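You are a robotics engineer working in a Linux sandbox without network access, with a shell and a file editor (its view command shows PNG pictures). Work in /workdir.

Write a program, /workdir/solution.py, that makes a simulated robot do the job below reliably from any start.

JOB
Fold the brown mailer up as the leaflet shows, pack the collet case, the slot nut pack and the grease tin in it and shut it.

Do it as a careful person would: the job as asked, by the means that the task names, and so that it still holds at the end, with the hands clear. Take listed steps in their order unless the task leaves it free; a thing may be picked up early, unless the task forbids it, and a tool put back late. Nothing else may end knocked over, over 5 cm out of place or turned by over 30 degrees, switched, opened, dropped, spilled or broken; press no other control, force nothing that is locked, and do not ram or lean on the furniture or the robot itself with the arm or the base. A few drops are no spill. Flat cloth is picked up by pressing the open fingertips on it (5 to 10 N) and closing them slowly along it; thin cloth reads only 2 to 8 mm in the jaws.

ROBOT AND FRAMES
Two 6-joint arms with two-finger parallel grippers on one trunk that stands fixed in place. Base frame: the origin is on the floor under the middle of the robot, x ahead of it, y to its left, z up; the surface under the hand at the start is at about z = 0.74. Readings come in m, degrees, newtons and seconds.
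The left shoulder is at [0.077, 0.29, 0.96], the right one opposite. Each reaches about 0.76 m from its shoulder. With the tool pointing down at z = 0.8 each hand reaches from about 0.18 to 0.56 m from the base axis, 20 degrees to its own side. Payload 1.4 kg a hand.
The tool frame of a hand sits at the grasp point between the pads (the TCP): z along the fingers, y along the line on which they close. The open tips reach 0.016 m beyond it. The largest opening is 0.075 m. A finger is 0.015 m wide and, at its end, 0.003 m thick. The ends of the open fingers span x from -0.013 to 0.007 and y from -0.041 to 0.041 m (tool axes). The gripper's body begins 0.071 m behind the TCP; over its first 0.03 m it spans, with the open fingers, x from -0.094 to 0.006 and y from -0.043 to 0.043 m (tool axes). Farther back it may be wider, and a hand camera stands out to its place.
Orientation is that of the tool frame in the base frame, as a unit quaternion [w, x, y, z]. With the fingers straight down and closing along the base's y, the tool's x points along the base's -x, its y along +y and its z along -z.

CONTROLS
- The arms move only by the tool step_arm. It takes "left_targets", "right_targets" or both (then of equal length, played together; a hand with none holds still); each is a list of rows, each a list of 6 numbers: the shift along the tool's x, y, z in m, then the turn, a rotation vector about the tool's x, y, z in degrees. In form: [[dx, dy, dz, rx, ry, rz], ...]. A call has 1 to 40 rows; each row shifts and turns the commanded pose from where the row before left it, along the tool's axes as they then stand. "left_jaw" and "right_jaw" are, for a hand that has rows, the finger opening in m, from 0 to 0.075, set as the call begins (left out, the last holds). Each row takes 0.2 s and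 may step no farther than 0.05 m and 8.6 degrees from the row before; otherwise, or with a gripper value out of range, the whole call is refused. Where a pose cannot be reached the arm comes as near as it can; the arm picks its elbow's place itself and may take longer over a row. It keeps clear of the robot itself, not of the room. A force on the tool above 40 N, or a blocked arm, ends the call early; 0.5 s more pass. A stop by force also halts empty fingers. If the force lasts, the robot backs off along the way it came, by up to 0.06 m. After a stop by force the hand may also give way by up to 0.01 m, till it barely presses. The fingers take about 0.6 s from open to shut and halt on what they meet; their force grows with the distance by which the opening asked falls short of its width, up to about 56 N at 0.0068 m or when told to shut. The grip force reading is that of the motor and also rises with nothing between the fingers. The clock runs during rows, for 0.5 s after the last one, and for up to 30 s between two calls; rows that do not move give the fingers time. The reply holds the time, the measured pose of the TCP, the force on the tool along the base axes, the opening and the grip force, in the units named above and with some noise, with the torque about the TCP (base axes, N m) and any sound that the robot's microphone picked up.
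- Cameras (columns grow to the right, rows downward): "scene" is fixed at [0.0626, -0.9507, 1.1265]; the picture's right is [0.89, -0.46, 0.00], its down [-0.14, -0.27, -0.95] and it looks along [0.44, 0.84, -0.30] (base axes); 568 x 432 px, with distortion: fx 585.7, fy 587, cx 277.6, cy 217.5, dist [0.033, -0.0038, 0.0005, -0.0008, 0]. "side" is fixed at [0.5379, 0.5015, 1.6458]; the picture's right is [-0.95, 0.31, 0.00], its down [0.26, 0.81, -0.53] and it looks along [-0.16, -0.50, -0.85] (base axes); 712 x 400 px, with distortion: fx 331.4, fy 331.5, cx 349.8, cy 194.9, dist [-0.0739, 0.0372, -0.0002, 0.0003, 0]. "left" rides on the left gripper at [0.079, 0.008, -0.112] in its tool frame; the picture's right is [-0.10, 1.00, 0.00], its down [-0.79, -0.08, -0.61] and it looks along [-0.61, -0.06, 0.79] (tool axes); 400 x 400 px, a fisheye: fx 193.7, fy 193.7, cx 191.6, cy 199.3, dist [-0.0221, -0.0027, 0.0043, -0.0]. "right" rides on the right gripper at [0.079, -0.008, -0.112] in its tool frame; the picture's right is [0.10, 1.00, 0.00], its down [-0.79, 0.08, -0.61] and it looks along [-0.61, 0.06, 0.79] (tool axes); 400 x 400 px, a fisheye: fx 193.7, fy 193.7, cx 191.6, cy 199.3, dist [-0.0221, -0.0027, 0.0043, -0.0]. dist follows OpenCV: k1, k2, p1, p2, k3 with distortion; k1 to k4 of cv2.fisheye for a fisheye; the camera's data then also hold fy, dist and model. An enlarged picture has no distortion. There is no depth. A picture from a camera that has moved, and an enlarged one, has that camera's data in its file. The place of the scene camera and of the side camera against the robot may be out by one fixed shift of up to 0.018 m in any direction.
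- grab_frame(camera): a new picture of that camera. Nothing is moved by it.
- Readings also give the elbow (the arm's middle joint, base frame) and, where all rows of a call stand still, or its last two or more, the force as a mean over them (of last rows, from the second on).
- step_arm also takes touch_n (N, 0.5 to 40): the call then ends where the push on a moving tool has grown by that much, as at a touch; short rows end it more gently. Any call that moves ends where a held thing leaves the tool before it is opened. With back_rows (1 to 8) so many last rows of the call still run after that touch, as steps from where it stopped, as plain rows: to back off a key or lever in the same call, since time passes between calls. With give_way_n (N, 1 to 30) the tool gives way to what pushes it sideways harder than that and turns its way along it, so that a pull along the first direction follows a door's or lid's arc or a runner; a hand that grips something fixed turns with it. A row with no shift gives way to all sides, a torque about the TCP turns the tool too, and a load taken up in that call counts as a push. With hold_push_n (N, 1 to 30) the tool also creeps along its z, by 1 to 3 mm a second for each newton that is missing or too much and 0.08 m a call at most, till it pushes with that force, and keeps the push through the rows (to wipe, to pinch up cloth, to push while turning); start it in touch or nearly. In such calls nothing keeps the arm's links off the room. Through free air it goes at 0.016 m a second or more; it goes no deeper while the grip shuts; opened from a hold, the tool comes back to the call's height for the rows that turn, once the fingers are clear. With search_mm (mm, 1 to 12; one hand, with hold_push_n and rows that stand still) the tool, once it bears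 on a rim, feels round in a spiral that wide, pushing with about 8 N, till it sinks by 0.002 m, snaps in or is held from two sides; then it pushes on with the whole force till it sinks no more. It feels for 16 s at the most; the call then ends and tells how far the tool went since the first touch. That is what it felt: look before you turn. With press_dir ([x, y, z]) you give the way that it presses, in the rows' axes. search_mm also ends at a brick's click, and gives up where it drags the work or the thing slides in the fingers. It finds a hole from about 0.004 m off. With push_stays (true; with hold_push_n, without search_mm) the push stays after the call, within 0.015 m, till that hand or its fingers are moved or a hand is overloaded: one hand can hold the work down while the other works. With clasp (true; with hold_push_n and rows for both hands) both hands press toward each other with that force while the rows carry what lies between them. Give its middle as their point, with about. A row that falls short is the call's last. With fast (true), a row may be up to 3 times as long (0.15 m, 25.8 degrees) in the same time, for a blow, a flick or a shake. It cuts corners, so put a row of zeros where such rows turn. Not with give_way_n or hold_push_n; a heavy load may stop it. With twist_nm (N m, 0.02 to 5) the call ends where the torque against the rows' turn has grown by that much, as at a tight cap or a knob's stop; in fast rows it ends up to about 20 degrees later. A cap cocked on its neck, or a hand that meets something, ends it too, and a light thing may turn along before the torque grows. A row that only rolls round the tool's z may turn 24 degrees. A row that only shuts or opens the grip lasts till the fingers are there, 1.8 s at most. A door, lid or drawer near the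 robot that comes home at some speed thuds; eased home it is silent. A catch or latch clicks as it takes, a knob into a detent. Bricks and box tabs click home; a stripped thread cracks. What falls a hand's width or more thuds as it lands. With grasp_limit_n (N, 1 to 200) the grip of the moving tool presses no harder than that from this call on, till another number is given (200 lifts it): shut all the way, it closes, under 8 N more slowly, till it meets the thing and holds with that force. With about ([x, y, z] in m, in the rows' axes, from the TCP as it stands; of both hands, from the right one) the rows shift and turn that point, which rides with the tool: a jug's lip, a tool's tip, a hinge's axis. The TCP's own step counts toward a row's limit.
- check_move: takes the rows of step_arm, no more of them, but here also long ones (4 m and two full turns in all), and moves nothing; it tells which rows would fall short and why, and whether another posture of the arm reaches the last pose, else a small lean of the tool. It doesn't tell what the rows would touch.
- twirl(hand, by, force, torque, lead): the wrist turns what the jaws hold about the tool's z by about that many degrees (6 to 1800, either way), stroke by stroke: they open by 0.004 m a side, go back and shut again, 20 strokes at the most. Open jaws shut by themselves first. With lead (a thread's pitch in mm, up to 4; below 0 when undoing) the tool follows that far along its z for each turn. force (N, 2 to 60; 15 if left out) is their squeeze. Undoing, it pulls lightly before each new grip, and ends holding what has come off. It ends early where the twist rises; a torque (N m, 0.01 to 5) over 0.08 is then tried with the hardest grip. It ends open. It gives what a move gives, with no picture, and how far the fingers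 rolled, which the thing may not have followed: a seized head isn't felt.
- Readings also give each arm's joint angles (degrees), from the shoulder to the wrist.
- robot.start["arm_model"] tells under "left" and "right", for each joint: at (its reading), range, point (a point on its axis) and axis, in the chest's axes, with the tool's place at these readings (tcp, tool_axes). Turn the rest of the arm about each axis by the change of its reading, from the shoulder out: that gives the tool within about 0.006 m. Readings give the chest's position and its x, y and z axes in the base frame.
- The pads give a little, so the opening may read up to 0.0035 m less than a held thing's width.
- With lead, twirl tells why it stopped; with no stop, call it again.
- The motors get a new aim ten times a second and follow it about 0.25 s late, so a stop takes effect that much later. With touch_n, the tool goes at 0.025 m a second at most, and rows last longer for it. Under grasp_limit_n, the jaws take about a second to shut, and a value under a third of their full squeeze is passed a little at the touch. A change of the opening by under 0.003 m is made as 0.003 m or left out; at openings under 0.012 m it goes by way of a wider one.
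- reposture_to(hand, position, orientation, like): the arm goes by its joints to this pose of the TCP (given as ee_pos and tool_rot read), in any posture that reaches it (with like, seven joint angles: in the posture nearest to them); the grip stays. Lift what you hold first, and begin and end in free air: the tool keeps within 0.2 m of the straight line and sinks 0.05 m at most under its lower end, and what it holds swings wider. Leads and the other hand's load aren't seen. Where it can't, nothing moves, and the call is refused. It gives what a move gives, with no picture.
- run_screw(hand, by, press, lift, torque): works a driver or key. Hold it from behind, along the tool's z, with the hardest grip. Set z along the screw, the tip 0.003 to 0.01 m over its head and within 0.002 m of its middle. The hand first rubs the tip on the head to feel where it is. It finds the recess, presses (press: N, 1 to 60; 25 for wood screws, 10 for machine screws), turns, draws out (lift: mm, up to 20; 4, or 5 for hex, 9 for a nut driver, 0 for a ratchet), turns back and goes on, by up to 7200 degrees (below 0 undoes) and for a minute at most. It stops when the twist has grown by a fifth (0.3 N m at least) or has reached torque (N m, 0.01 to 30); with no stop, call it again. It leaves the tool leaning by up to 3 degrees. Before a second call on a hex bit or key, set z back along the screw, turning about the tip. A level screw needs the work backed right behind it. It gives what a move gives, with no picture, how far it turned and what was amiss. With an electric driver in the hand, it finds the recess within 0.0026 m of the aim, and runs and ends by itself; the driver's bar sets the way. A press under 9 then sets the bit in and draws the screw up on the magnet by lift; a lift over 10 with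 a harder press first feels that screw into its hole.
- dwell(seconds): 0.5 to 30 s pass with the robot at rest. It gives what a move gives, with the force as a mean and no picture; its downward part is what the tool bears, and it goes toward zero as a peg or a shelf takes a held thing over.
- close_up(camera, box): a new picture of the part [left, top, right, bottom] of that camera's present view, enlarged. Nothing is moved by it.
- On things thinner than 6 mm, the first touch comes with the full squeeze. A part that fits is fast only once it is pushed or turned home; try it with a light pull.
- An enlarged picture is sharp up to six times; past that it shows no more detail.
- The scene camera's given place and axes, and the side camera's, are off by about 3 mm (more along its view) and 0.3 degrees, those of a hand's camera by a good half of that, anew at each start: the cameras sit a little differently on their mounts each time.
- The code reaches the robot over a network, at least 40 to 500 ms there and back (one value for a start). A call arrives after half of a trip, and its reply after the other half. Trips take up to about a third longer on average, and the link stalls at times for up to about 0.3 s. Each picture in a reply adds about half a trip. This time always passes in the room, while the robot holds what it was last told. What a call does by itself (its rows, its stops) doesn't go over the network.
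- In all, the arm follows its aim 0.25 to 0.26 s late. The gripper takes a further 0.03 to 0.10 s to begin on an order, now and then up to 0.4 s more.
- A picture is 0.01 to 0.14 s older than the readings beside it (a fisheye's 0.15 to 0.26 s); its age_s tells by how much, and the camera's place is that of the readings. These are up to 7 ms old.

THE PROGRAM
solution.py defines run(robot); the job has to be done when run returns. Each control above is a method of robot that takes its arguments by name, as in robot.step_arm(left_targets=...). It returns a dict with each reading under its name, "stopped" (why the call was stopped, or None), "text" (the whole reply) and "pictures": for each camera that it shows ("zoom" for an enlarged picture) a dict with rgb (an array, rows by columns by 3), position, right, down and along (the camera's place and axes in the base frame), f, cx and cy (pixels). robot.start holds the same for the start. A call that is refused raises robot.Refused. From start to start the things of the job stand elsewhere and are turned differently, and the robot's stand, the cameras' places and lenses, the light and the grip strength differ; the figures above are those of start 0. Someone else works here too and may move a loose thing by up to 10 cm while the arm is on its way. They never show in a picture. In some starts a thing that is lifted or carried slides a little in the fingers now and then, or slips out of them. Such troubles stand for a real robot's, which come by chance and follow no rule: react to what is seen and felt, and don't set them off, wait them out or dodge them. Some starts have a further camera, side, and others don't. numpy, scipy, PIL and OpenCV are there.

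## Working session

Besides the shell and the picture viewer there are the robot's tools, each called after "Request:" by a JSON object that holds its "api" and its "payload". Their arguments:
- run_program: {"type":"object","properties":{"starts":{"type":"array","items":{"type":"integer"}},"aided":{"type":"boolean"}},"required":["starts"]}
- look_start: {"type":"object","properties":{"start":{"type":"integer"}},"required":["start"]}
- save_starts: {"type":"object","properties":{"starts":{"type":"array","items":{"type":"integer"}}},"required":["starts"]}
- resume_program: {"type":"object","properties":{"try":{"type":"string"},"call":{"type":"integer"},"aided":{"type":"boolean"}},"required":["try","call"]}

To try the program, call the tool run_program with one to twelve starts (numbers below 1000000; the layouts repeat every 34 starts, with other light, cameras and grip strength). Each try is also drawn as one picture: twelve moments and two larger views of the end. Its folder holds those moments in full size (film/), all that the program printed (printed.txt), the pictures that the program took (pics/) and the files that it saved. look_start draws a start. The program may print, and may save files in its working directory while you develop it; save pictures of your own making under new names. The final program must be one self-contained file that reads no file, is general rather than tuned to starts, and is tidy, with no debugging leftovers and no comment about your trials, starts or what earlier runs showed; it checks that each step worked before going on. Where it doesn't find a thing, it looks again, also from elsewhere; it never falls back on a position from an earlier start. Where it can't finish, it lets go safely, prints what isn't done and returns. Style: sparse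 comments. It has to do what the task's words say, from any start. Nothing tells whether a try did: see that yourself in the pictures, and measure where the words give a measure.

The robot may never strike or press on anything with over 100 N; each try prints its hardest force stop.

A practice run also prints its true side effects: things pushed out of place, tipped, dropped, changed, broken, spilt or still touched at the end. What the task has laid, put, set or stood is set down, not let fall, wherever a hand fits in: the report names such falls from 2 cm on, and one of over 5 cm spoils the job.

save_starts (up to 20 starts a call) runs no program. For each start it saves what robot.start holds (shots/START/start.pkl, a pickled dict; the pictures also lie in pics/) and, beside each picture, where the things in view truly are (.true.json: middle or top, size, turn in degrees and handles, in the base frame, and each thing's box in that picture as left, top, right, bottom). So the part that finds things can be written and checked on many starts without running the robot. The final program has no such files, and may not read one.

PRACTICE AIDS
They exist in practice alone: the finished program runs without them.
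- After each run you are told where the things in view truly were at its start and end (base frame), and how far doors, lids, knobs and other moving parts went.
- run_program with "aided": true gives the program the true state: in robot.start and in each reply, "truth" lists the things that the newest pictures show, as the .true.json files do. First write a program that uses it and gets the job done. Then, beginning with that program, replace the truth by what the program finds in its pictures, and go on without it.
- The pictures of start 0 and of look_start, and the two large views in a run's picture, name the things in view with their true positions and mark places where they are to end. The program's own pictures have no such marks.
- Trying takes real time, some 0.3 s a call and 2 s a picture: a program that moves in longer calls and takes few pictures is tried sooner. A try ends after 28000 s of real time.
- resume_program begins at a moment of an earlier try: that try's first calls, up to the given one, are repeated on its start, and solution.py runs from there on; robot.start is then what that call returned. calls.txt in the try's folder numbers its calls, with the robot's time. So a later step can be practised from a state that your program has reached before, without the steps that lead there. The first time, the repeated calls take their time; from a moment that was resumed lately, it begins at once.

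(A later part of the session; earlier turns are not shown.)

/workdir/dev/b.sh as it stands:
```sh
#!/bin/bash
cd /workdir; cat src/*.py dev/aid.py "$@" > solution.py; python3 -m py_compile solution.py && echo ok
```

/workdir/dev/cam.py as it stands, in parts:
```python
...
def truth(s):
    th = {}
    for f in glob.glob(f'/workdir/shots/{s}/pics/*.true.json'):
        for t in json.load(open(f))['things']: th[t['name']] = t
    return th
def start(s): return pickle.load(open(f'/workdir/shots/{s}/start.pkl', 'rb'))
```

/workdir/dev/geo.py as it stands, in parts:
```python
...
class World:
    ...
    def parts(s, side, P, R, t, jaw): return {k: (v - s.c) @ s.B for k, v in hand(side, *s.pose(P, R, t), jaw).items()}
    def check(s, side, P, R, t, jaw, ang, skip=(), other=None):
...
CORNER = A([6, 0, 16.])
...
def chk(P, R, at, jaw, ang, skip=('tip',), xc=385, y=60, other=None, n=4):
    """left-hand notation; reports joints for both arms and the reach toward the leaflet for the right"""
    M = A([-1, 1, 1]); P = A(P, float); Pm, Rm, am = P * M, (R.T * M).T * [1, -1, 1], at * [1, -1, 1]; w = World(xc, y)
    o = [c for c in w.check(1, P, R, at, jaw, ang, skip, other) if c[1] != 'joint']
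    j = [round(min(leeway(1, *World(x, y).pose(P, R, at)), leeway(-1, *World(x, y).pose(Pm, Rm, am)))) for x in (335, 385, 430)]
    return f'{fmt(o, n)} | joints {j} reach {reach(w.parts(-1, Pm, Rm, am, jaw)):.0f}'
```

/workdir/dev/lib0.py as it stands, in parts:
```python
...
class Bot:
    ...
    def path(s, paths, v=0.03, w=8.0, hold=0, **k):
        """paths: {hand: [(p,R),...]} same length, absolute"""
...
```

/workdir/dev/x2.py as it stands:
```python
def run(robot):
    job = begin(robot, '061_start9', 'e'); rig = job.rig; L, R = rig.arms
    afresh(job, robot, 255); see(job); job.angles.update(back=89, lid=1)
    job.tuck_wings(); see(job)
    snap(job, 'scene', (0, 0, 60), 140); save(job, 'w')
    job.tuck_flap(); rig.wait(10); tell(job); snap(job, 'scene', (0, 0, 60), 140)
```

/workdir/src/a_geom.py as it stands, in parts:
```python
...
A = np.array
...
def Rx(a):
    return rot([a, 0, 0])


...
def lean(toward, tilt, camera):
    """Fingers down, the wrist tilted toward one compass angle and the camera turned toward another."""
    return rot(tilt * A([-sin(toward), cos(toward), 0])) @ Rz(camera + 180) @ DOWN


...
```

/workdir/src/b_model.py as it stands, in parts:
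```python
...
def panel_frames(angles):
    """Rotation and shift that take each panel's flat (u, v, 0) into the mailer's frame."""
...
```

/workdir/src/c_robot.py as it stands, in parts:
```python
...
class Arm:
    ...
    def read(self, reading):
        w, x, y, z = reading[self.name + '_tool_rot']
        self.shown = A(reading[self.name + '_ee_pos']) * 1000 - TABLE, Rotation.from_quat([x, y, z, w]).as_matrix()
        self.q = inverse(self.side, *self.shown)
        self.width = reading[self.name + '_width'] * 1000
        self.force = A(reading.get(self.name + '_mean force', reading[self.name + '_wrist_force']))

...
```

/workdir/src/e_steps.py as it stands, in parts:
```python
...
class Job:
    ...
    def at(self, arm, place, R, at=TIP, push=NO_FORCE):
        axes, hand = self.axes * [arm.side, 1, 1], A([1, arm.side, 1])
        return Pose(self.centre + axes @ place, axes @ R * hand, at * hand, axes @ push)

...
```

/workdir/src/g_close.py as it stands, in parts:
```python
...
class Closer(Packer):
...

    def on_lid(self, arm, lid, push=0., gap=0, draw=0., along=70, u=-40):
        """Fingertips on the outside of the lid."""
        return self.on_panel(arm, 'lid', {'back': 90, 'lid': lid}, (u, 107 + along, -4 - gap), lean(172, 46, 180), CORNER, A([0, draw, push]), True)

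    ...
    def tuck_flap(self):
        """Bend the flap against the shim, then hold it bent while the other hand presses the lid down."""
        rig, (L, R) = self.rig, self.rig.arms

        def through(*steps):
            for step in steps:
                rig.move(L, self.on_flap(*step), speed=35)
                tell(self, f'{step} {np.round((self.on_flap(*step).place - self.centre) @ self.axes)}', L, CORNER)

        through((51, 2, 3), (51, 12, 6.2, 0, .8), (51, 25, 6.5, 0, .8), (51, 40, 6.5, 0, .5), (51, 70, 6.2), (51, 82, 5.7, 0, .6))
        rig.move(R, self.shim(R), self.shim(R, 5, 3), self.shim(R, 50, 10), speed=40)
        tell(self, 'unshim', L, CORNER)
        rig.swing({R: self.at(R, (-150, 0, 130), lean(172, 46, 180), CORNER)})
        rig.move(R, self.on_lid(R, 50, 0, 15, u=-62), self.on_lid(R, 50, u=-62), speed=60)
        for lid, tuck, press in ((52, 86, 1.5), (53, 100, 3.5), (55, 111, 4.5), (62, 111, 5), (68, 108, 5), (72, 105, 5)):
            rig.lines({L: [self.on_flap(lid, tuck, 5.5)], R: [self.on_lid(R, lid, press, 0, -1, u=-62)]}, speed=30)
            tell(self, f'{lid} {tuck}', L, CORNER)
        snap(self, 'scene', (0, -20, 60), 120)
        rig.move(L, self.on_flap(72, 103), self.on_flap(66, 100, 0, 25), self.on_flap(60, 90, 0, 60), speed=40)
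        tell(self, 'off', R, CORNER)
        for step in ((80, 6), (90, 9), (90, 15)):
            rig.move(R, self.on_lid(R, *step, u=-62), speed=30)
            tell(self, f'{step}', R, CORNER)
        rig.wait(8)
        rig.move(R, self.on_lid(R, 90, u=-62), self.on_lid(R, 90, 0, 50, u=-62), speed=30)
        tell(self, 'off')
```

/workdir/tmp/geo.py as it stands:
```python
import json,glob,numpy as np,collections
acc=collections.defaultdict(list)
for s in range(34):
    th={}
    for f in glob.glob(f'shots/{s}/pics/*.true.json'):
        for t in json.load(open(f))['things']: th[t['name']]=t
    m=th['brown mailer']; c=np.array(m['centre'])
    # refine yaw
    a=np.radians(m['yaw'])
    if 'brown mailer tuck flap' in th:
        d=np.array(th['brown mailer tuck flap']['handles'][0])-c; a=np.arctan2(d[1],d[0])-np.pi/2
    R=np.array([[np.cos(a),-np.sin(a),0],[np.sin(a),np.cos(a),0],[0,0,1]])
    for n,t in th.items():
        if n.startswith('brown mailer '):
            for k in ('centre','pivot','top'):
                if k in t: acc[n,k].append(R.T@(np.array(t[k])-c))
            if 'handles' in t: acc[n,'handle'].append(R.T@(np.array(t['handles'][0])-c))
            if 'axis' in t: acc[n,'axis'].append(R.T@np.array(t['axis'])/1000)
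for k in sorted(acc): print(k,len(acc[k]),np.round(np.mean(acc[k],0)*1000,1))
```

Request:
{"api": "resume_program", "payload": {"try": "062_start9", "call": 255, "aided": true}}

```text
start 9: the program ran to its end; ended at 718 s after 52 calls; force stops 0; side effects: none; picture: runs/070_start9/film.png
truly, at the start (base frame, m): brown mailer middle [0.358, 0.008, 0.741], turned -91.0 degrees; collet case middle [0.331, -0.247, 0.75], turned 106.0 degrees; brown mailer inside top [0.362, 0.008, 0.743], turned -91.0 degrees; slot nut pack middle [0.457, -0.354, 0.751], turned -76.0 degrees; grease tin middle [0.347, 0.286, 0.749], turned -118.0 degrees; brown mailer right inner wall middle [0.354, -0.171, 0.741], turned to 0.0 degrees (shut 90.0, open 0.0); brown mailer right wall top middle [0.354, -0.142, 0.741], turned to 0.0 degrees (shut 90.0, open 0.0); brown mailer left front ear middle [0.281, 0.123, 0.741], turned to -0.0 degrees (shut 90.0, open 0.0); brown mailer left outer wall middle [0.361, 0.128, 0.741], turned to -0.0 degrees (shut 90.0, open 0.0); brown mailer left wall top middle [0.361, 0.158, 0.741], turned to 0.0 degrees (shut 90.0, open 0.0); brown mailer right outer wall middle [0.355, -0.112, 0.741], turned to -0.0 degrees (shut 90.0, open 0.0); brown mailer left inner wall middle [0.362, 0.187, 0.741], turned to 0.0 degrees (shut 90.0, open 0.0); brown mailer front wall middle [0.278, 0.01, 0.741], turned to 0.0 degrees (shut 90.0, open 0.0); brown mailer right front ear middle [0.276, -0.104, 0.741], turned to -0.0 degrees (shut 90.0, open 0.0); brown mailer right back ear middle [0.434, -0.107, 0.741], turned to 0.0 degrees (shut 90.0, open 0.0); brown mailer left back ear middle [0.44, 0.12, 0.741], turned to 0.0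 degrees (shut 90.0, open 0.0)
truly, at the end (base frame, m): brown mailer middle [0.422, 0.022, 0.741], turned -102.0 degrees; collet case middle [0.404, -0.028, 0.753], turned 169.0 degrees; brown mailer inside top [0.426, 0.021, 0.743], turned -102.0 degrees; slot nut pack middle [0.415, 0.021, 0.754], turned -11.0 degrees; grease tin middle [0.418, 0.074, 0.752], turned -144.0 degrees; brown mailer right wall top middle [0.403, -0.066, 0.795], turned to 79.9 degrees (shut 90.0, open 0.0); brown mailer right lid wing middle [0.401, -0.058, 0.788], turned to 88.3 degrees (shut 90.0, open 0.0); brown mailer lid middle [0.424, 0.021, 0.806], turned to 75.6 degrees (shut 90.0, open 0.0); brown mailer right inner wall middle [0.404, -0.063, 0.77], turned to 99.2 degrees (shut 90.0, open 0.0); brown mailer tuck flap middle [0.354, 0.037, 0.807], turned to 40.2 degrees (shut 90.0, open 0.0); brown mailer right outer wall middle [0.402, -0.07, 0.768], turned to 89.6 degrees (shut 90.0, open 0.0); brown mailer front wall middle [0.37, 0.033, 0.768], turned to 91.1 degrees (shut 90.0, open 0.0); brown mailer back wall middle [0.474, 0.01, 0.768], turned to 91.4 degrees (shut 90.0, open 0.0); brown mailer left lid wing middle [0.436, 0.103, 0.788], turned to 88.3 degrees (shut 90.0, open 0.0); brown mailer left wall top middle [0.442, 0.11, 0.795], turned to 83.6 degrees (shut 90.0, open 0.0); brown mailer left inner wall middle [0.441, 0.106, 0.769], turned to 95.5 degrees (shut 90.0, open 0.0)
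truly, parts that move: brown mailer right inner wall turns from 90 (shut) to 0 (open) degrees: 0 at the start, 0 to 99.5 on the way, 99.2 at the end; brown mailer right wall top turns from 90 (shut) to 0 (open) degrees: 0 at the start, 0 to 80 on the way, 79.9 at the end; brown mailer left front ear turns from 90 (shut) to 0 (open) degrees: -0 at the start, -0 to -0 on the way, -0 at the end; brown mailer left outer wall turns from 90 (shut) to 0 (open) degrees: -0 at the start, -0 to 89.5 on the way, 89.5 at the end; brown mailer left wall top turns from 90 (shut) to 0 (open) degrees: 0 at the start, 0 to 83.6 on the way, 83.6 at the end; brown mailer right outer wall turns from 90 (shut) to 0 (open) degrees: -0 at the start, -0 to 89.7 on the way, 89.6 at the end; brown mailer left inner wall turns from 90 (shut) to 0 (open) degrees: 0 at the start, 0 to 95.6 on the way, 95.5 at the end; brown mailer front wall turns from 90 (shut) to 0 (open) degrees: 0 at the start, 0 to 91.2 on the way, 91.1 at the end
[266] pinched at [-107   56  127] F [ 1  1 -1] w2.0 | 398,28 y-86.5 t0 back=89 outerL=90 topL=84 innerL=96 outerR=90 topR=80 innerR=100
[266] pinched at [-107   56  130] F [-1  0  0] w1.9 | 398,28 y-86.5 t0 
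[267] over at [-81  23 124] F [ 1  1 -1] w2.0 | 399,28 y-86.9 t0 back=91 lid=4 wingL=91 wingR=90
[268] tipped at [-81 -13  93] F [-1  0  0] w2.0 | 399,28 y-87.2 t0 front=89 lid=39
[277] off at [-37 -39 161] F [-1 -2  0] w0.0 | 398,28 y-86.5 t0 tuck=4 wingL=86 wingR=86
[282] shim at [-85 -41  59] F [ 2  1 -7] w0.0 | 398,28 y-86.5 t0 
saved w at call 283
[284] (51, 2, 3) [-35. -54. 142.] at [-38 -59 141] F [ 0 -2 -1] w0.0 | 398,28 y-86.3 t0 lid=50 wingL=88 wingR=88
[285] (51, 12, 6.2, 0, 0.8) [-35. -58. 135.] at [-39 -68 133] F [ 0 -1 -4] w0.0 | 397,28 y-86.3 t1 lid=51 tuck=11
[286] (51, 25, 6.5, 0, 0.8) [-35. -61. 128.] at [-39 -69 129] F [ 0 -4 -5] w0.0 | 397,28 y-86.3 t1 tuck=18
[287] (51, 40, 6.5, 0, 0.5) [-35. -62. 119.] at [-39 -71 117] F [ 0 -1 -6] w0.0 | 397,28 y-86.3 t1 tuck=36
[288] (51, 70, 6.2) [-35. -56. 102.] at [-41 -62  98] F [ 0  3 -4] w0.0 | 398,28 y-86.0 t0 tuck=70
[289] (51, 82, 5.7, 0, 0.6) [-35. -52.  97.] at [-41 -56  90] F [ 0  3 -3] w0.0 | 398,28 y-86.0 t0 tuck=86
[290] unshim at [-40 -56  90] F [-1  2 -3] w0.0 | 398,28 y-86.3 t0 
[293] 52 86 at [-41 -54  89] F [ 0  2 -3] w0.0 | 399,28 y-86.6 t0 tuck=88
[294] 53 100 at [-42 -42  86] F [ 1  3 -1] w0.0 | 408,27 y-92.5 t0 lid=54
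[295] 55 111 at [-42 -32  85] F [ 1  3 -1] w0.0 | 417,24 y-98.9 t0 lid=58 tuck=78
[296] 62 111 at [-42 -29  79] F [ 1  1 -1] w0.0 | 422,22 y-102.4 t0 lid=64 tuck=68
[297] 68 108 at [-42 -30  71] F [ 1  1 -2] w0.0 | 422,22 y-102.4 t0 lid=68
[298] 72 105 at [-42 -32  64] F [ 1  1 -1] w0.0 | 422,22 y-102.5 t0 lid=73 tuck=63
[300] off at [-67 -11  73] F [-1 -1 -3] w0.0 | 422,22 y-102.3 t0 tuck=52
[301] (80, 6) at [-67 -14  62] F [ 0 -2 -2] w0.0 | 422,22 y-102.3 t0 lid=82
[302] (90, 9) at [-67 -13  56] F [  2   0 -11] w0.0 | 422,22 y-102.3 t0 lid=86 tuck=41
[303] (90, 15) at [-68 -14  54] F [  1   0 -17] w0.0 | 422,22 y-102.3 t0 tuck=35
[305] off | 422,22 y-102.3 t0 front=91 lid=76 tuck=40
[306]  | 422,22 y-102.3 t0
```

```bash
cd /workdir && cat > tmp/c4.py <<'E'
exec(open('/workdir/dev/geo.py').read())
box={'front':89,'back':89,**{k+e:v for e in 'LR' for k,v in (('front ear',90),('back ear',90),('outer',90),('top',88),('inner',92),('wing',89))}}
w=World(385,60); M=A([-1,1,1])
def mir(P,R,at,jaw): return w.parts(-1,A(P)*M,(R.T*M).T*[1,-1,1],at*[1,-1,1],jaw)
for al,Rr in ((50,lean(172,46,180)),(50,lean(160,46,170)),(50,lean(160,36,170))):
  for lid,t in ((50,85),(55,110),(72,105)):
    ang={**box,'lid':lid,'tuck':t}; T,s=panel_frames(ang)['lid']
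    P=T@(25,107+al,-4)+s
    pr=mir(P,Rr,CORNER,0); T,s=panel_frames(ang)['tuck']
    print(al,lid,chk(P,Rr,CORNER,0,ang),[(round(c[0]),c[1]) for c in w.check(1,T@(-25,245,-1.5)+s,Rx(42)@lean(180,24,180),CORNER,0,ang,('tip',),pr) if 'other' in c[1]][:2])
E
python3 tmp/c4.py
```

```text
50 50 fm-lid 5, fp-lid 8, body-tuck 24, body-lid 24 | joints [46, 45, 43] reach -342 [(61, 'body-other'), (62, 'fp-other')]
50 55 fm-lid 6, fp-lid 8, body-lid 29, body-tuck 29 | joints [46, 45, 44] reach -344 [(52, 'tip-other'), (52, 'body-other')]
50 72 fm-lid 8, fp-lid 9, fm-tuck 44, body-lid 45 | joints [46, 45, 44] reach -345 [(54, 'tip-other'), (54, 'body-other')]
50 50 fm-lid 6, fp-lid 9, body-tuck 31, body-lid 31 | joints [43, 40, 22] reach -341 [(63, 'tip-other'), (65, 'body-other')]
50 55 fm-lid 7, fp-lid 9, body-lid 36, body-tuck 36 | joints [43, 41, 25] reach -344 [(52, 'tip-other'), (56, 'fp-other')]
50 72 fm-lid 8, fp-lid 9, fp-back 45, cam-outerL 45 | joints [43, 42, 31] reach -348 [(54, 'tip-other'), (57, 'fp-other')]
50 50 fm-lid 7, fp-lid 10, body-tuck 36, body-lid 36 | joints [47, 36, 8] reach -371 [(54, 'body-other'), (62, 'tip-other')]
50 55 fm-lid 7, fp-lid 10, fm-tuck 39, body-lid 41 | joints [48, 37, 12] reach -374 [(49, 'body-other'), (51, 'tip-other')]
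50 72 fm-lid 9, fp-lid 10, fp-back 46, fm-tuck 47 | joints [51, 41, 21] reach -381 [(54, 'tip-other'), (55, 'body-other')]
```

```bash
cd /workdir && python3 - <<'E'
s=open('src/g_close.py').read()
s=s.replace("along=70, u=-40","along=50, u=30").replace("lean(172, 46, 180), CORNER, A([0, draw","lean(165, 42, 175), CORNER, A([0, draw").replace(", u=-62","")
s=s.replace("self.at(R, (-150, 0, 130), lean(172, 46, 180), CORNER)","self.at(R, (-150, 40, 125), lean(165, 42, 175), CORNER)")
s=s.replace("self.on_lid(R, 50, 0, 15)","self.on_lid(R, 50, 0, 20)")
s=s.replace("((52, 86, 1.5), (53, 100, 3.5), (55, 111, 4.5), (62, 111, 5), (68, 108, 5), (72, 105, 5))","((52, 86, 3), (53, 100, 5), (55, 111, 6), (62, 111, 6.5), (68, 108, 6.5), (72, 105, 6.5))").replace("press, 0, -1)","press, 0, 1)")
s=s.replace("((80, 6), (90, 9), (90, 15))","((80, 8), (90, 12), (90, 20))")
open('src/g_close.py','w').write(s)
E
dev/b.sh dev/x2.py
```

```text
ok
```

Request:
{"api": "resume_program", "payload": {"try": "062_start9", "call": 255, "aided": true}}

```text
start 9: the program ran to its end; ended at 720 s after 52 calls; force stops 0; side effects: none; picture: runs/071_start9/film.png
truly, at the start (base frame, m): brown mailer middle [0.358, 0.008, 0.741], turned -91.0 degrees; collet case middle [0.331, -0.247, 0.75], turned 106.0 degrees; brown mailer inside top [0.362, 0.008, 0.743], turned -91.0 degrees; slot nut pack middle [0.457, -0.354, 0.751], turned -76.0 degrees; grease tin middle [0.347, 0.286, 0.749], turned -118.0 degrees; brown mailer right inner wall middle [0.354, -0.171, 0.741], turned to 0.0 degrees (shut 90.0, open 0.0); brown mailer right wall top middle [0.354, -0.142, 0.741], turned to 0.0 degrees (shut 90.0, open 0.0); brown mailer left front ear middle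 [0.281, 0.123, 0.741], turned to -0.0 degrees (shut 90.0, open 0.0); brown mailer left outer wall middle [0.361, 0.128, 0.741], turned to -0.0 degrees (shut 90.0, open 0.0); brown mailer left wall top middle [0.361, 0.158, 0.741], turned to 0.0 degrees (shut 90.0, open 0.0); brown mailer right outer wall middle [0.355, -0.112, 0.741], turned to -0.0 degrees (shut 90.0, open 0.0); brown mailer left inner wall middle [0.362, 0.187, 0.741], turned to 0.0 degrees (shut 90.0, open 0.0); brown mailer front wall middle [0.278, 0.01, 0.741], turned to 0.0 degrees (shut 90.0, open 0.0); brown mailer right front ear middle [0.276, -0.104, 0.741], turned to -0.0 degrees (shut 90.0, open 0.0); brown mailer right back ear middle [0.434, -0.107, 0.741], turned to 0.0 degrees (shut 90.0, open 0.0); brown mailer left back ear middle [0.44, 0.12, 0.741], turned to 0.0 degrees (shut 90.0, open 0.0)
truly, at the end (base frame, m): brown mailer middle [0.398, 0.028, 0.741], turned -86.0 degrees; collet case middle [0.395, -0.023, 0.753], turned -175.0 degrees; brown mailer inside top [0.402, 0.028, 0.743], turned -86.0 degrees; slot nut pack middle [0.392, 0.026, 0.754], turned 5.0 degrees; grease tin middle [0.383, 0.077, 0.752], turned -130.0 degrees; brown mailer lid middle [0.398, 0.028, 0.792], turned to 91.1 degrees (shut 90.0, open 0.0); brown mailer left wall top middle [0.392, 0.118, 0.795], turned to 83.6 degrees (shut 90.0, open 0.0); brown mailer left lid wing middle [0.393, 0.111, 0.773], turned to 88.8 degrees (shut 90.0, open 0.0); brown mailer back wall middle [0.451, 0.032, 0.768], turned to 91.4 degrees (shut 90.0, open 0.0); brown mailer left inner wall middle [0.393, 0.114, 0.769], turned to 95.6 degrees (shut 90.0, open 0.0); brown mailer tuck flap middle [0.347, 0.025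, 0.767], turned to 88.4 degrees (shut 90.0, open 0.0); brown mailer front wall middle [0.344, 0.025, 0.768], turned to 89.1 degrees (shut 90.0, open 0.0); brown mailer left outer wall middle [0.392, 0.122, 0.768], turned to 89.5 degrees (shut 90.0, open 0.0); brown mailer left front ear middle [0.362, 0.116, 0.767], turned to 89.5 degrees (shut 90.0, open 0.0); brown mailer right wall top middle [0.404, -0.062, 0.795], turned to 79.8 degrees (shut 90.0, open 0.0); brown mailer right lid wing middle [0.403, -0.054, 0.773], turned to 88.8 degrees (shut 90.0, open 0.0)
truly, parts that move: brown mailer right inner wall turns from 90 (shut) to 0 (open) degrees: 0 at the start, 0 to 99.5 on the way, 99.3 at the end; brown mailer right wall top turns from 90 (shut) to 0 (open) degrees: 0 at the start, 0 to 79.8 on the way, 79.8 at the end; brown mailer left front ear turns from 90 (shut) to 0 (open) degrees: -0 at the start, -0 to 89.5 on the way, 89.5 at the end; brown mailer left outer wall turns from 90 (shut) to 0 (open) degrees: -0 at the start, -0 to 89.5 on the way, 89.5 at the end; brown mailer left wall top turns from 90 (shut) to 0 (open) degrees: 0 at the start, 0 to 83.6 on the way, 83.6 at the end; brown mailer right outer wall turns from 90 (shut) to 0 (open) degrees: -0 at the start, -0 to 89.8 on the way, 89.5 at the end; brown mailer left inner wall turns from 90 (shut) to 0 (open) degrees: 0 at the start, 0 to 95.6 on the way, 95.6 at the end; brown mailer front wall turns from 90 (shut) to 0 (open) degrees: 0 at the start, 0 to 89.5 on the way, 89.1 at the end
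[266] pinched at [-106   57  128] F [ 0  0 -2] w2.2 | 397,29 y-87.2 t0 back=89 outerL=90 topL=84 innerL=96 outerR=90 topR=80 innerR=100
[266] pinched at [-106   54  129] F [-1  2  0] w2.0 | 397,29 y-87.2 t0 
[267] over at [-81  24 125] F [1 0 0] w2.0 | 399,28 y-87.9 t0 back=91 lid=4 wingL=91 wingR=89
[268] tipped at [-81 -12  94] F [ 0 -1 -2] w2.0 | 398,28 y-87.2 t0 front=89 lid=39
[277] off at [-37 -38 161] F [ 0 -2 -1] w0.0 | 398,28 y-86.3 t0 tuck=3 wingL=86 wingR=86
[282] shim at [-85 -41  59] F [ 1  2 -8] w0.0 | 398,28 y-86.5 t0 
saved w at call 283
[284] (51, 2, 3) [-35. -54. 142.] at [-38 -60 140] F [-1 -1 -1] w0.0 | 398,28 y-86.3 t0 lid=50 wingL=88 wingR=88
[285] (51, 12, 6.2, 0, 0.8) [-35. -58. 135.] at [-39 -68 134] F [ 0  0 -4] w0.0 | 398,28 y-86.5 t1 tuck=11
[286] (51, 25, 6.5, 0, 0.8) [-35. -61. 128.] at [-39 -70 129] F [ 0 -3 -6] w0.0 | 398,28 y-86.5 t1 tuck=19
[287] (51, 40, 6.5, 0, 0.5) [-35. -62. 119.] at [-39 -71 117] F [-1  0 -5] w0.0 | 398,28 y-86.5 t1 tuck=37
[288] (51, 70, 6.2) [-35. -56. 102.] at [-41 -62  97] F [-1  1 -4] w0.0 | 398,28 y-86.3 t0 tuck=71
[289] (51, 82, 5.7, 0, 0.6) [-35. -52.  97.] at [-40 -56  90] F [ 0  2 -3] w0.0 | 398,28 y-86.3 t0 tuck=87
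[290] unshim at [-40 -56  90] F [ 0  2 -2] w0.0 | 398,28 y-86.3 t0 
[293] 52 86 at [-41 -55  88] F [-1  3 -3] w0.0 | 398,28 y-86.3 t0 lid=52 tuck=88
[294] 53 100 at [-40 -46  84] F [-1  6 -2] w0.0 | 398,28 y-86.3 t0 tuck=106
[295] 55 111 at [-40 -38  81] F [ 1  6 -1] w0.0 | 398,28 y-86.3 t0 lid=54 tuck=121
[296] 62 111 at [-40 -37  73] F [ 0  3 -1] w0.0 | 398,28 y-86.3 t0 lid=60 tuck=127
[297] 68 108 at [-40 -38  65] F [1 3 0] w0.0 | 398,28 y-86.3 t0 lid=64
[298] 72 105 at [-39 -39  59] F [ 0  2 -1] w0.0 | 398,28 y-86.3 t0 lid=67 tuck=125
[300] off at [29  2 72] F [-1 -3 -3] w0.0 | 398,28 y-86.3 t0 tuck=103
[301] (80, 8) at [29  1 65] F [-1 -1 -5] w0.0 | 398,28 y-86.3 t0 lid=75 tuck=101
[302] (90, 12) at [26  1 50] F [  1  -2 -13] w0.0 | 398,28 y-86.3 t0 lid=91 tuck=88 wingL=89 wingR=89
[303] (90, 20) at [25  0 48] F [  0   1 -20] w0.0 | 398,28 y-86.3 t0 
[305] off | 398,28 y-86.3 t0 
[306]  | 398,28 y-86.3 t0
```

View /workdir/runs/071_start9/snaps.png

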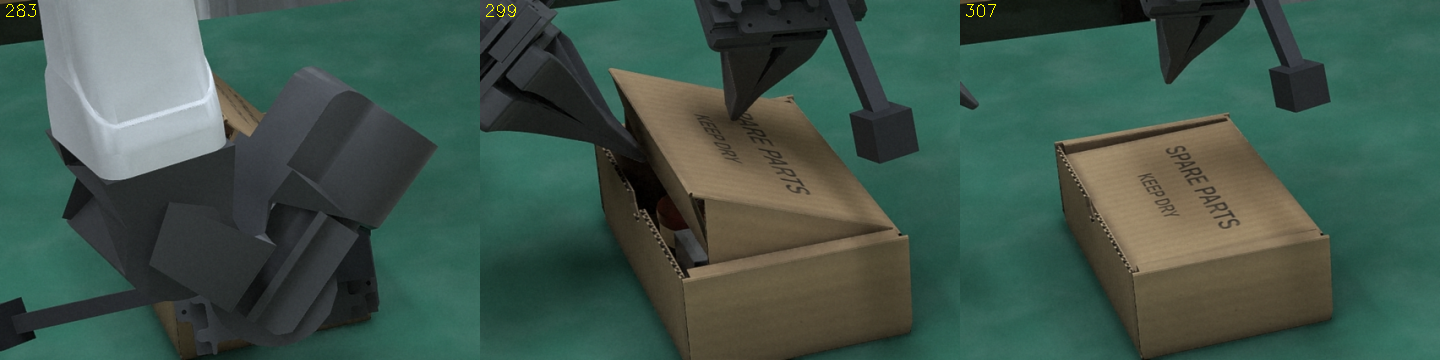

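```bash
cd /workdir
cp -r src tmp/src_071; cat dev/cam.py; cat tmp/fit0.py; cat tmp/cal4.py
```

```text
import numpy as np, cv2, json, pickle, glob
def project(c, P):
    d = np.asarray(P) - c['position']; x, y, z = d @ c['right'], d @ c['down'], d @ c['along']
    k = c.get('dist')
    if c.get('model') == 'fisheye':
        r = np.hypot(x, y) + 1e-12; t = np.arctan2(r, z); t2 = t * t
        s = t * (1 + t2 * (k[0] + t2 * (k[1] + t2 * (k[2] + t2 * k[3])))) / r; x, y = x * s, y * s; ok = t < 1.15
    else:
        ok = z > .01; z = np.maximum(z, .01); x, y = x / z, y / z; r2 = x * x + y * y; ok &= r2 < 2.5
        if k is not None:
            s = 1 + r2 * (k[0] + r2 * (k[1] + r2 * k[4]))
            x, y = x * s + 2 * k[2] * x * y + k[3] * (r2 + 2 * x * x), y * s + k[2] * (r2 + 2 * y * y) + 2 * k[3] * x * y
    u, v = x * c['f'] + c['cx'], y * c.get('fy', c['f']) + c['cy']; H, W = c['rgb'].shape[:2]
    return u, v, ok & (u >= 0) & (v >= 0) & (u <= W - 1) & (v <= H - 1)
def truth(s):
    th = {}
    for f in glob.glob(f'/workdir/shots/{s}/pics/*.true.json'):
        for t in json.load(open(f))['things']: th[t['name']] = t
    return th
def start(s): return pickle.load(open(f'/workdir/shots/{s}/start.pkl', 'rb'))
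import sys; sys.path.insert(0,'/workdir/dev')
from lib0 import *
from cam import project, truth, start
exec(open('/workdir/dev/model.py').read())
from scipy.ndimage import map_coordinates
def inside(poly,p):
    poly=A(poly,float); e=np.roll(poly,-1,0)-poly
    return ((e[:,0]*(p[:,None,1]-poly[:,1])-e[:,1]*(p[:,None,0]-poly[:,0]))>=0).all(1)
E=EDGES; nrm=np.c_[E[:,4],-E[:,3]]; q=E[:,1:3]+nrm*4.5
keep=~np.any([inside(PANELS[n][3],q) for n in NAMES],0)&~((abs(E[:,1])<13)&(E[:,2]<-100))
E=E[keep]; nrm=nrm[keep]
def feat(rgb):
    L=np.log(rgb.astype('f4')+8); return L[...,0]-L[...,1], L.mean(-1)
def fitcam(c,cen,yaw,draw=None):
    c=dict(c); a,l=feat(c['rgb']); B=Rz(yaw); lin=c['rgb'].astype('f4'); a2=lin[...,0]-lin[...,1]
    P=cen+(np.c_[E[:,1:3],np.full(len(E),3)]/1000)@B.T; N=np.c_[nrm,0*nrm[:,0]]@B.T
    R0_=np.c_[c['right'],c['down'],c['along']]; p0=c['position'].copy(); x=np.zeros(6)
    def cam(x):
        R=rv(x[3:])@R0_; return dict(c,position=p0+x[:3]/1000,right=R[:,0],down=R[:,1],along=R[:,2])
    for L in (24,20,14,10,6,4,3,3):
        k=cam(x); Q=P.copy(); Q[((k['position']-P)*N).sum(1)>0,2]-=.003
        u,v,ok=project(k,Q); u2,v2,_=project(k,Q+np.cross([0,0,1],N)*.001); t=np.c_[u2-u,v2-v]; t/=np.linalg.norm(t,axis=1)[:,None]; n=np.c_[-t[:,1],t[:,0]]
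        u3,v3,_=project(k,Q+N*.001); n*=np.sign(n[:,0]*(u3-u)+n[:,1]*(v3-v))[:,None]
        s=np.arange(-L-2,L+2.01,.5); X=[v[:,None]+n[:,1:]*s,u[:,None]+n[:,:1]*s]
        pr=map_coordinates(a2,X,order=1); pa=map_coordinates(a,X,order=1); pl=map_coordinates(l,X,order=1)
        g=(pr[:,2:-6]-pr[:,6:-2])*((pa[:,:-8]-pa[:,8:])>.25)*(pa[:,:-8]>-.05)*(pa[:,8:]<-.2); ss=s[4:-4]
        j=g.argmax(1); i=np.arange(len(j)); ok&=(g[i,j]>8)&(j>0)&(j<len(ss)-1); j=np.clip(j,1,len(ss)-2)
        d=ss[j]+.25*(g[i,j-1]-g[i,j+1])/np.minimum(g[i,j-1]-2*g[i,j]+g[i,j+1],-1e-6)
        J=[]
        for m in range(6):
            e=np.zeros(6); e[m]=.1; uu,vv,_=project(cam(x+e),Q); J.append(((uu-u)*n[:,0]+(vv-v)*n[:,1])/.1)
        J=A(J).T[ok]; d=d[ok]; dx=np.zeros(6); pri=A([.03]*3+[.1]*3)*(L/4)
        for it in range(8):
            r=d-J@dx; w=1/(1+(r/(L/8))**2)
            dx=np.linalg.solve((J.T*w)@J+np.diag(pri**2),(J.T*w)@d-pri**2*x)
        x+=dx
    if draw is not None:
        im=cv2.resize(c['rgb'],None,fx=2,fy=2); u,v,_=project(cam(x),Q)
        for uu,vv,o in zip(u,v,ok): cv2.circle(im,(int(uu*2+1),int(vv*2+1)),1,(255,0,0) if o else (0,0,255),-1)
        draw.append(im)
    return x,int((abs(r)<.7).sum()),int(ok.sum()),np.median(abs(r))
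def pose_of(th):
    m=th['brown mailer']; c=A(m['centre']); num=0
    for n,uv in (('left inner wall',(-179,0)),('right inner wall',(179,0)),('lid',(0,159.5)),('tuck flap',(0,235)),('left lid wing',(-101.2,160.7)),('right lid wing',(101.2,160.7))):
        if 'brown mailer '+n in th:
            d=A(th['brown mailer '+n]['centre'])-c; num+=complex(d[0],d[1])*complex(*uv).conjugate()
    return A([c[0],c[1],.74]),np.degrees(np.angle(num))
if __name__=='__main__':
  for s in range(0,34,2):
    d=start(s); cen,yaw=pose_of(truth(s))
    for h in ('left','right'):
        c=d['pictures'][h]; x,n,n2,res=fitcam(c,cen,yaw)
        tip=A(d[h+'_ee_pos']); et=x[:3]+(rv(x[3:])-np.eye(3))@(tip-c['position'])*1000
        print(s,h[0],'tcp mm',et.round(1),'deg',x[3:].round(1),n,n2,round(res,2))
import sys; sys.path.insert(0,'/workdir/tmp')
import pickle
for f in ('a_geom','b_model','c_robot'): exec(open(f'/workdir/src/{f}.py').read())
from scipy.optimize import least_squares
np.set_printoptions(precision=2, suppress=True, linewidth=200)
V=pickle.load(open('runs/016_start9/views.pkl','rb')); res=pickle.load(open('tmp/cal1.pkl','rb')); out={}
for h,side in (('left',1),('right',-1)):
    D=[];prev=None
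    for v,(x,n,n2) in zip(V,res):
        if v['h']!=h: continue
        a=Arm(h,side,v['last']); p,R=a.shown; c=v['pic']['position']*1000-TABLE
        pt=c+x[:3]+rot(x[3:])@(p-c); Rt=rot(x[3:])@R
        D.append((a.q,np.sign(a.q-prev) if prev is not None else np.zeros(6),pt,Rt)); prev=a.q
    pri=A([1.5]*6+[4]*3+[1]*3+[2]*3+[1]*3)
    def f(x,D):
        r=[]
        for q,w,pt,Rt in D:
            p,R=true_pose(side,q,w,x); r+=[(p-pt)/.5,rotvec(R@Rt.T)/.1]
        return np.r_[np.concatenate(r),x/pri]
    for n in (3,5,8,12,45):
        x=least_squares(f,np.zeros(18),args=(D[:n],)).x; r=f(x,D)[:-18].reshape(-1,6)*[.5,.5,.5,.1,.1,.1]
        print(h,n,np.sqrt((r**2).mean(0)))
    print(x); out[h]=x
pickle.dump(out,open('/workdir/tmp/fix9.pkl','wb'))
```

```bash
cd /workdir && cat tmp/top.py | head -40; python3 tmp/top.py; ls -la tmp/*.png | tail -5
```

```text
import sys; sys.path.insert(0,'dev')
from cam import *
S=250
X,Y=np.meshgrid(np.arange(1.0,0,-1/S),np.arange(.8,-.8,-1/S),indexing='ij')
P=np.stack([X,Y,np.full_like(X,.74)],-1)
tiles=[]
for s in range(34):
    d=start(s); out=np.zeros(X.shape+(3,),np.uint8); best=np.zeros(X.shape)
    for n in ('scene','right','left','side'):
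        c=d['pictures'][n]; u,v,ok=project(c,P)
        im=cv2.remap(c['rgb'],u.astype('f4'),v.astype('f4'),cv2.INTER_LINEAR)
        h=cv2.cvtColor(im,cv2.COLOR_RGB2HSV)
        sc=ok*(1+2*((h[...,1]>70)&(h[...,2]>35))+.1*('scene','right','left','side').index(n))
        m=sc>best; out[m]=im[m]; best[m]=sc[m]
    for x in np.arange(.1,1,.1): cv2.line(out,(0,int((1-x)*S)),(8 if round(x*10)%5 else 20,int((1-x)*S)),(255,255,0))
    cv2.line(out,(int(.8*S),0),(int(.8*S),10),(255,255,0))
    cv2.putText(out,str(s),(25,20),0,.6,(255,255,0),2); tiles.append(out)
tiles+=[tiles[0]*0]*2
for k in range(1):
    W=np.vstack([np.hstack(tiles[i*5:i*5+5]) for i in range(7)])
    cv2.imwrite('tmp/a.png',W[...,::-1])
-rw-r--r-- 1 agent agent 2382176 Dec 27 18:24 tmp/left1.png
-rw-r--r-- 1 agent agent 2046320 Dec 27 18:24 tmp/left2.png
-rw-r--r-- 1 agent agent 2698738 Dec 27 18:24 tmp/side0.png
-rw-r--r-- 1 agent agent 2625471 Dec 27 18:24 tmp/side1.png
-rw-r--r-- 1 agent agent 2283371 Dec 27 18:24 tmp/side2.png
```

View /workdir/tmp/a.png

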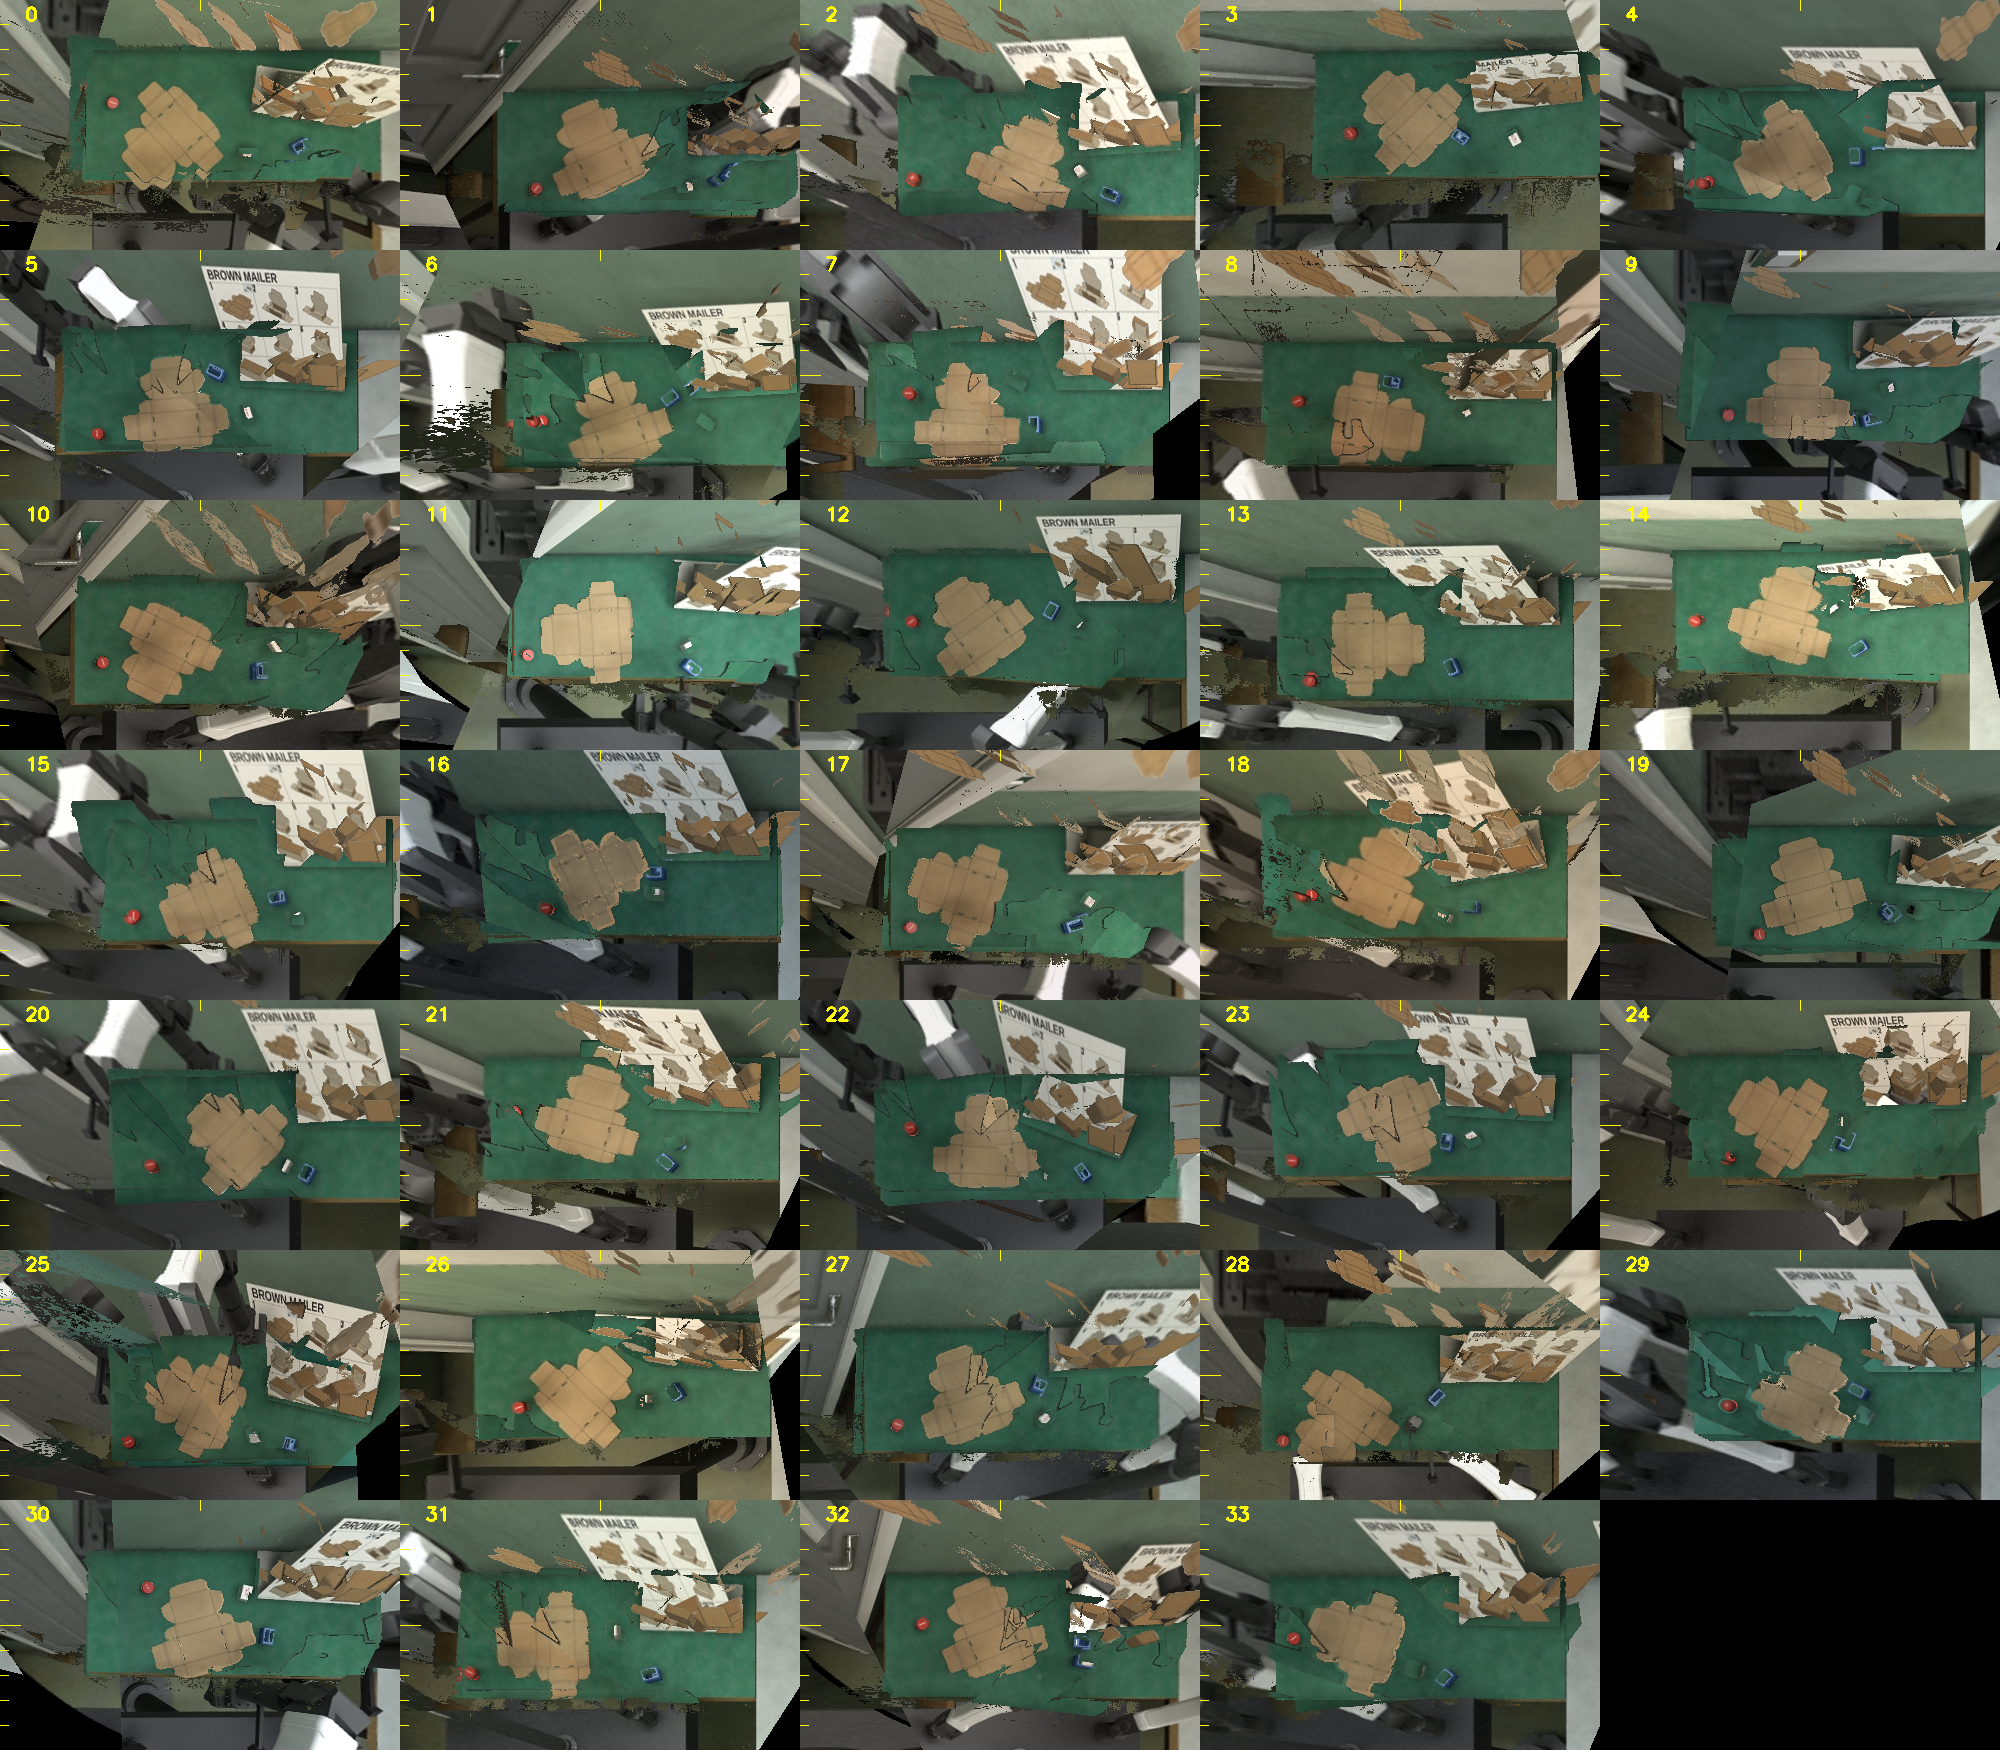

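```bash
cd /workdir && python3 - <<'E'
import sys; sys.path.insert(0,'dev')
from cam import *
for s in range(34):
    th=truth(s); d=start(s); m=th['brown mailer']
    f=lambda n:(f"{th[n]['centre'][0]*1000:4.0f},{th[n]['centre'][1]*1000:4.0f},{th[n].get('yaw',0):4.0f}" if n in th else ' '*14)
    print(f'{s:2d}',f('brown mailer'),'|',f('collet case'),'|',f('slot nut pack'),'|',f('grease tin'),'|',[k[0] for k in d['pictures']].__len__(),[n for n in th if 'mailer' not in n and n not in('collet case','slot nut pack','grease tin')], np.round(d['pictures']['scene']['position'],2))
E
```

```text
 0  486,  77,  42 |  410,-392, -61 |  381,-187,  89 |  581, 349,-111 | 4 [] [ 0.06 -0.95  1.13]
 1  347, -20, -66 |  295,-468, 141 |  256,-348, 100 |  246, 261, -39 | 4 [] [-0.01 -1.06  1.28]
 2  283, -72,-112 |  224,-449,-112 |  312,-319, -54 |  291, 329, 121 | 4 [] [ 0.02 -1.06  1.15]
 3  487, -63, -45 |  449,-235,  55 |  445,-448,  28 |  465, 199,-141 | 4 [] [ 0.11 -1.33  1.38]
 4  405,  30,  28 |  373,-226,   2 |  225,-219, 157 |  267, 380,-174 | 4 [] [ 0.15 -1.03  1.29]
 5  312, 102, -85 |  511, -63,  64 |  349,-186,-162 |  267, 401,  10 | 4 [] [-0.    1.2   1.26]
 6  261, -83, -70 |  414,-290, -52 |  319,-429,-125 |  320, 252,-158 | 4 [] [ 0.35 -1.16  1.17]
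 7  259, 145, -93 |  298,-142,   0 |  473, -68,-118 |  419, 348, -87 | 4 [] [ 0.37 -0.99  1.27]
 8  318, 165, 171 |  482,  22,-100 |  362,-258, 118 |  405, 390, -63 | 4 [] [ 0.06 -0.95  1.13]
 9  358,   8, -91 |  331,-247, 106 |  457,-354, -76 |  347, 286,-118 | 4 [] [ 0.21 -0.96  1.28]
10  462, 123,  64 |  330,-218,-178 |  427,-277,  33 |  360, 404,  18 | 4 [] [-0.01 -0.92  1.09]
11  483, -13,   4 |  341,-343,-128 |  430,-340, 120 |  393, 303,  60 | 4 [] [-0.07 -0.98  1.22]
12  456,  70, -55 |  560,-201, 151 |  517,-304,-126 |  515, 345, -48 | 4 [] [-0.21 -1.24  1.15]
13  420, 181,-179 |  329,-203,  24 |  561,-130,  49 |  273, 359, -20 | 4 [] [ 0.13 -0.98  1.26]
14  471,  86,-106 |  407,-242, 123 |  565,-134, -53 |  515, 403,  63 | 4 [] [ 0.18 -0.95  1.27]
15  421, -93,  23 |  416,-319, 101 |  337,-385,  91 |  332, 259,   2 | 4 [] [ 0.04 -1.11  1.15]
16  466,  47,-156 |  488,-251, -88 |  407,-245,  85 |  347, 173,  97 | 4 [] [-0.17 -1.31  1.24]
17  412, 118, -18 |  312,-294, -72 |  395,-338, -36 |  286, 376, -42 | 4 [] [ 0.16 -1.06  1.16]
18  427, 100,-114 |  368,-299,  88 |  328,-195,-115 |  410, 361,  11 | 4 [] [-0.08 -0.85  1.06]
19  385, -59, -74 |  352,-327,-138 |  366,-431,-112 |  261, 166,  12 | 4 [] [-0.11 -1.06  1.31]
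20  394,-172, -45 |  290,-430, 151 |  320,-340, 151 |  322, 186, 108 | 4 [] [-0.11 -1.05  1.25]
21  497,  42,-106 |  365,-291,-133 |  443,-323, 101 |  566, 313,-154 | 4 [] [ 0.24 -0.96  1.25]
22  352,  64, -93 |  297,-332,  36 |  280,-157,  -6 |  470, 344, 100 | 4 [] [0.45 0.87 1.05]
23  562,  44, 112 |  430,-187, 170 |  442,-283, 119 |  354, 423,  92 | 4 [] [-0.29 -1.08  1.45]
24  498,  36, -31 |  424,-156, 157 |  520,-168,  -5 |  371, 281, 132 | 4 ['leaflet'] [-0.02  0.69  1.06]
25  367, -35, -25 |  222,-348, -17 |  253,-206,-170 |  238, 280, -63 | 4 ['leaflet'] [ 0.25 -1.08  1.18]
26  385,  98,-134 |  434,-309,  35 |  397,-187, 177 |  376, 295, 112 | 4 [] [ 0.11 -0.97  1.23]
27  358, 118, -72 |  443,-135, -24 |  323,-162, 126 |  300, 427,-115 | 4 [] [ 0.16 -1.    1.11]
28  368, 208,  56 |  410,-129, 136 |  299, -48, 150 |  238, 478, 173 | 4 [] [ 0.03 -0.92  1.25]
29  377,   4,-114 |  439,-248,-118 |  344,-270, -30 |  379, 264,  -1 | 4 [] [-0.13 -0.93  1.17]
30  414, -24, -75 |  446,-271,  -7 |  618,-183, 167 |  639, 202,-146 | 4 [] [-0.02 -0.91  1.22]
31  413, 152,   2 |  283,-217, 105 |  461, -67,-178 |  290, 496,-119 | 4 [] [ 0.26 -1.28  1.3 ]
32  420,  22, -68 |  411,-319,  84 |  320,-344,  93 |  485, 312, 114 | 4 [] [ 0.2  -1.04  1.08]
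33  423, 100, -17 |  279,-213, -39 |  311, -92, -16 |  442, 420, -53 | 4 [] [-0.09 -0.94  1.22]
```

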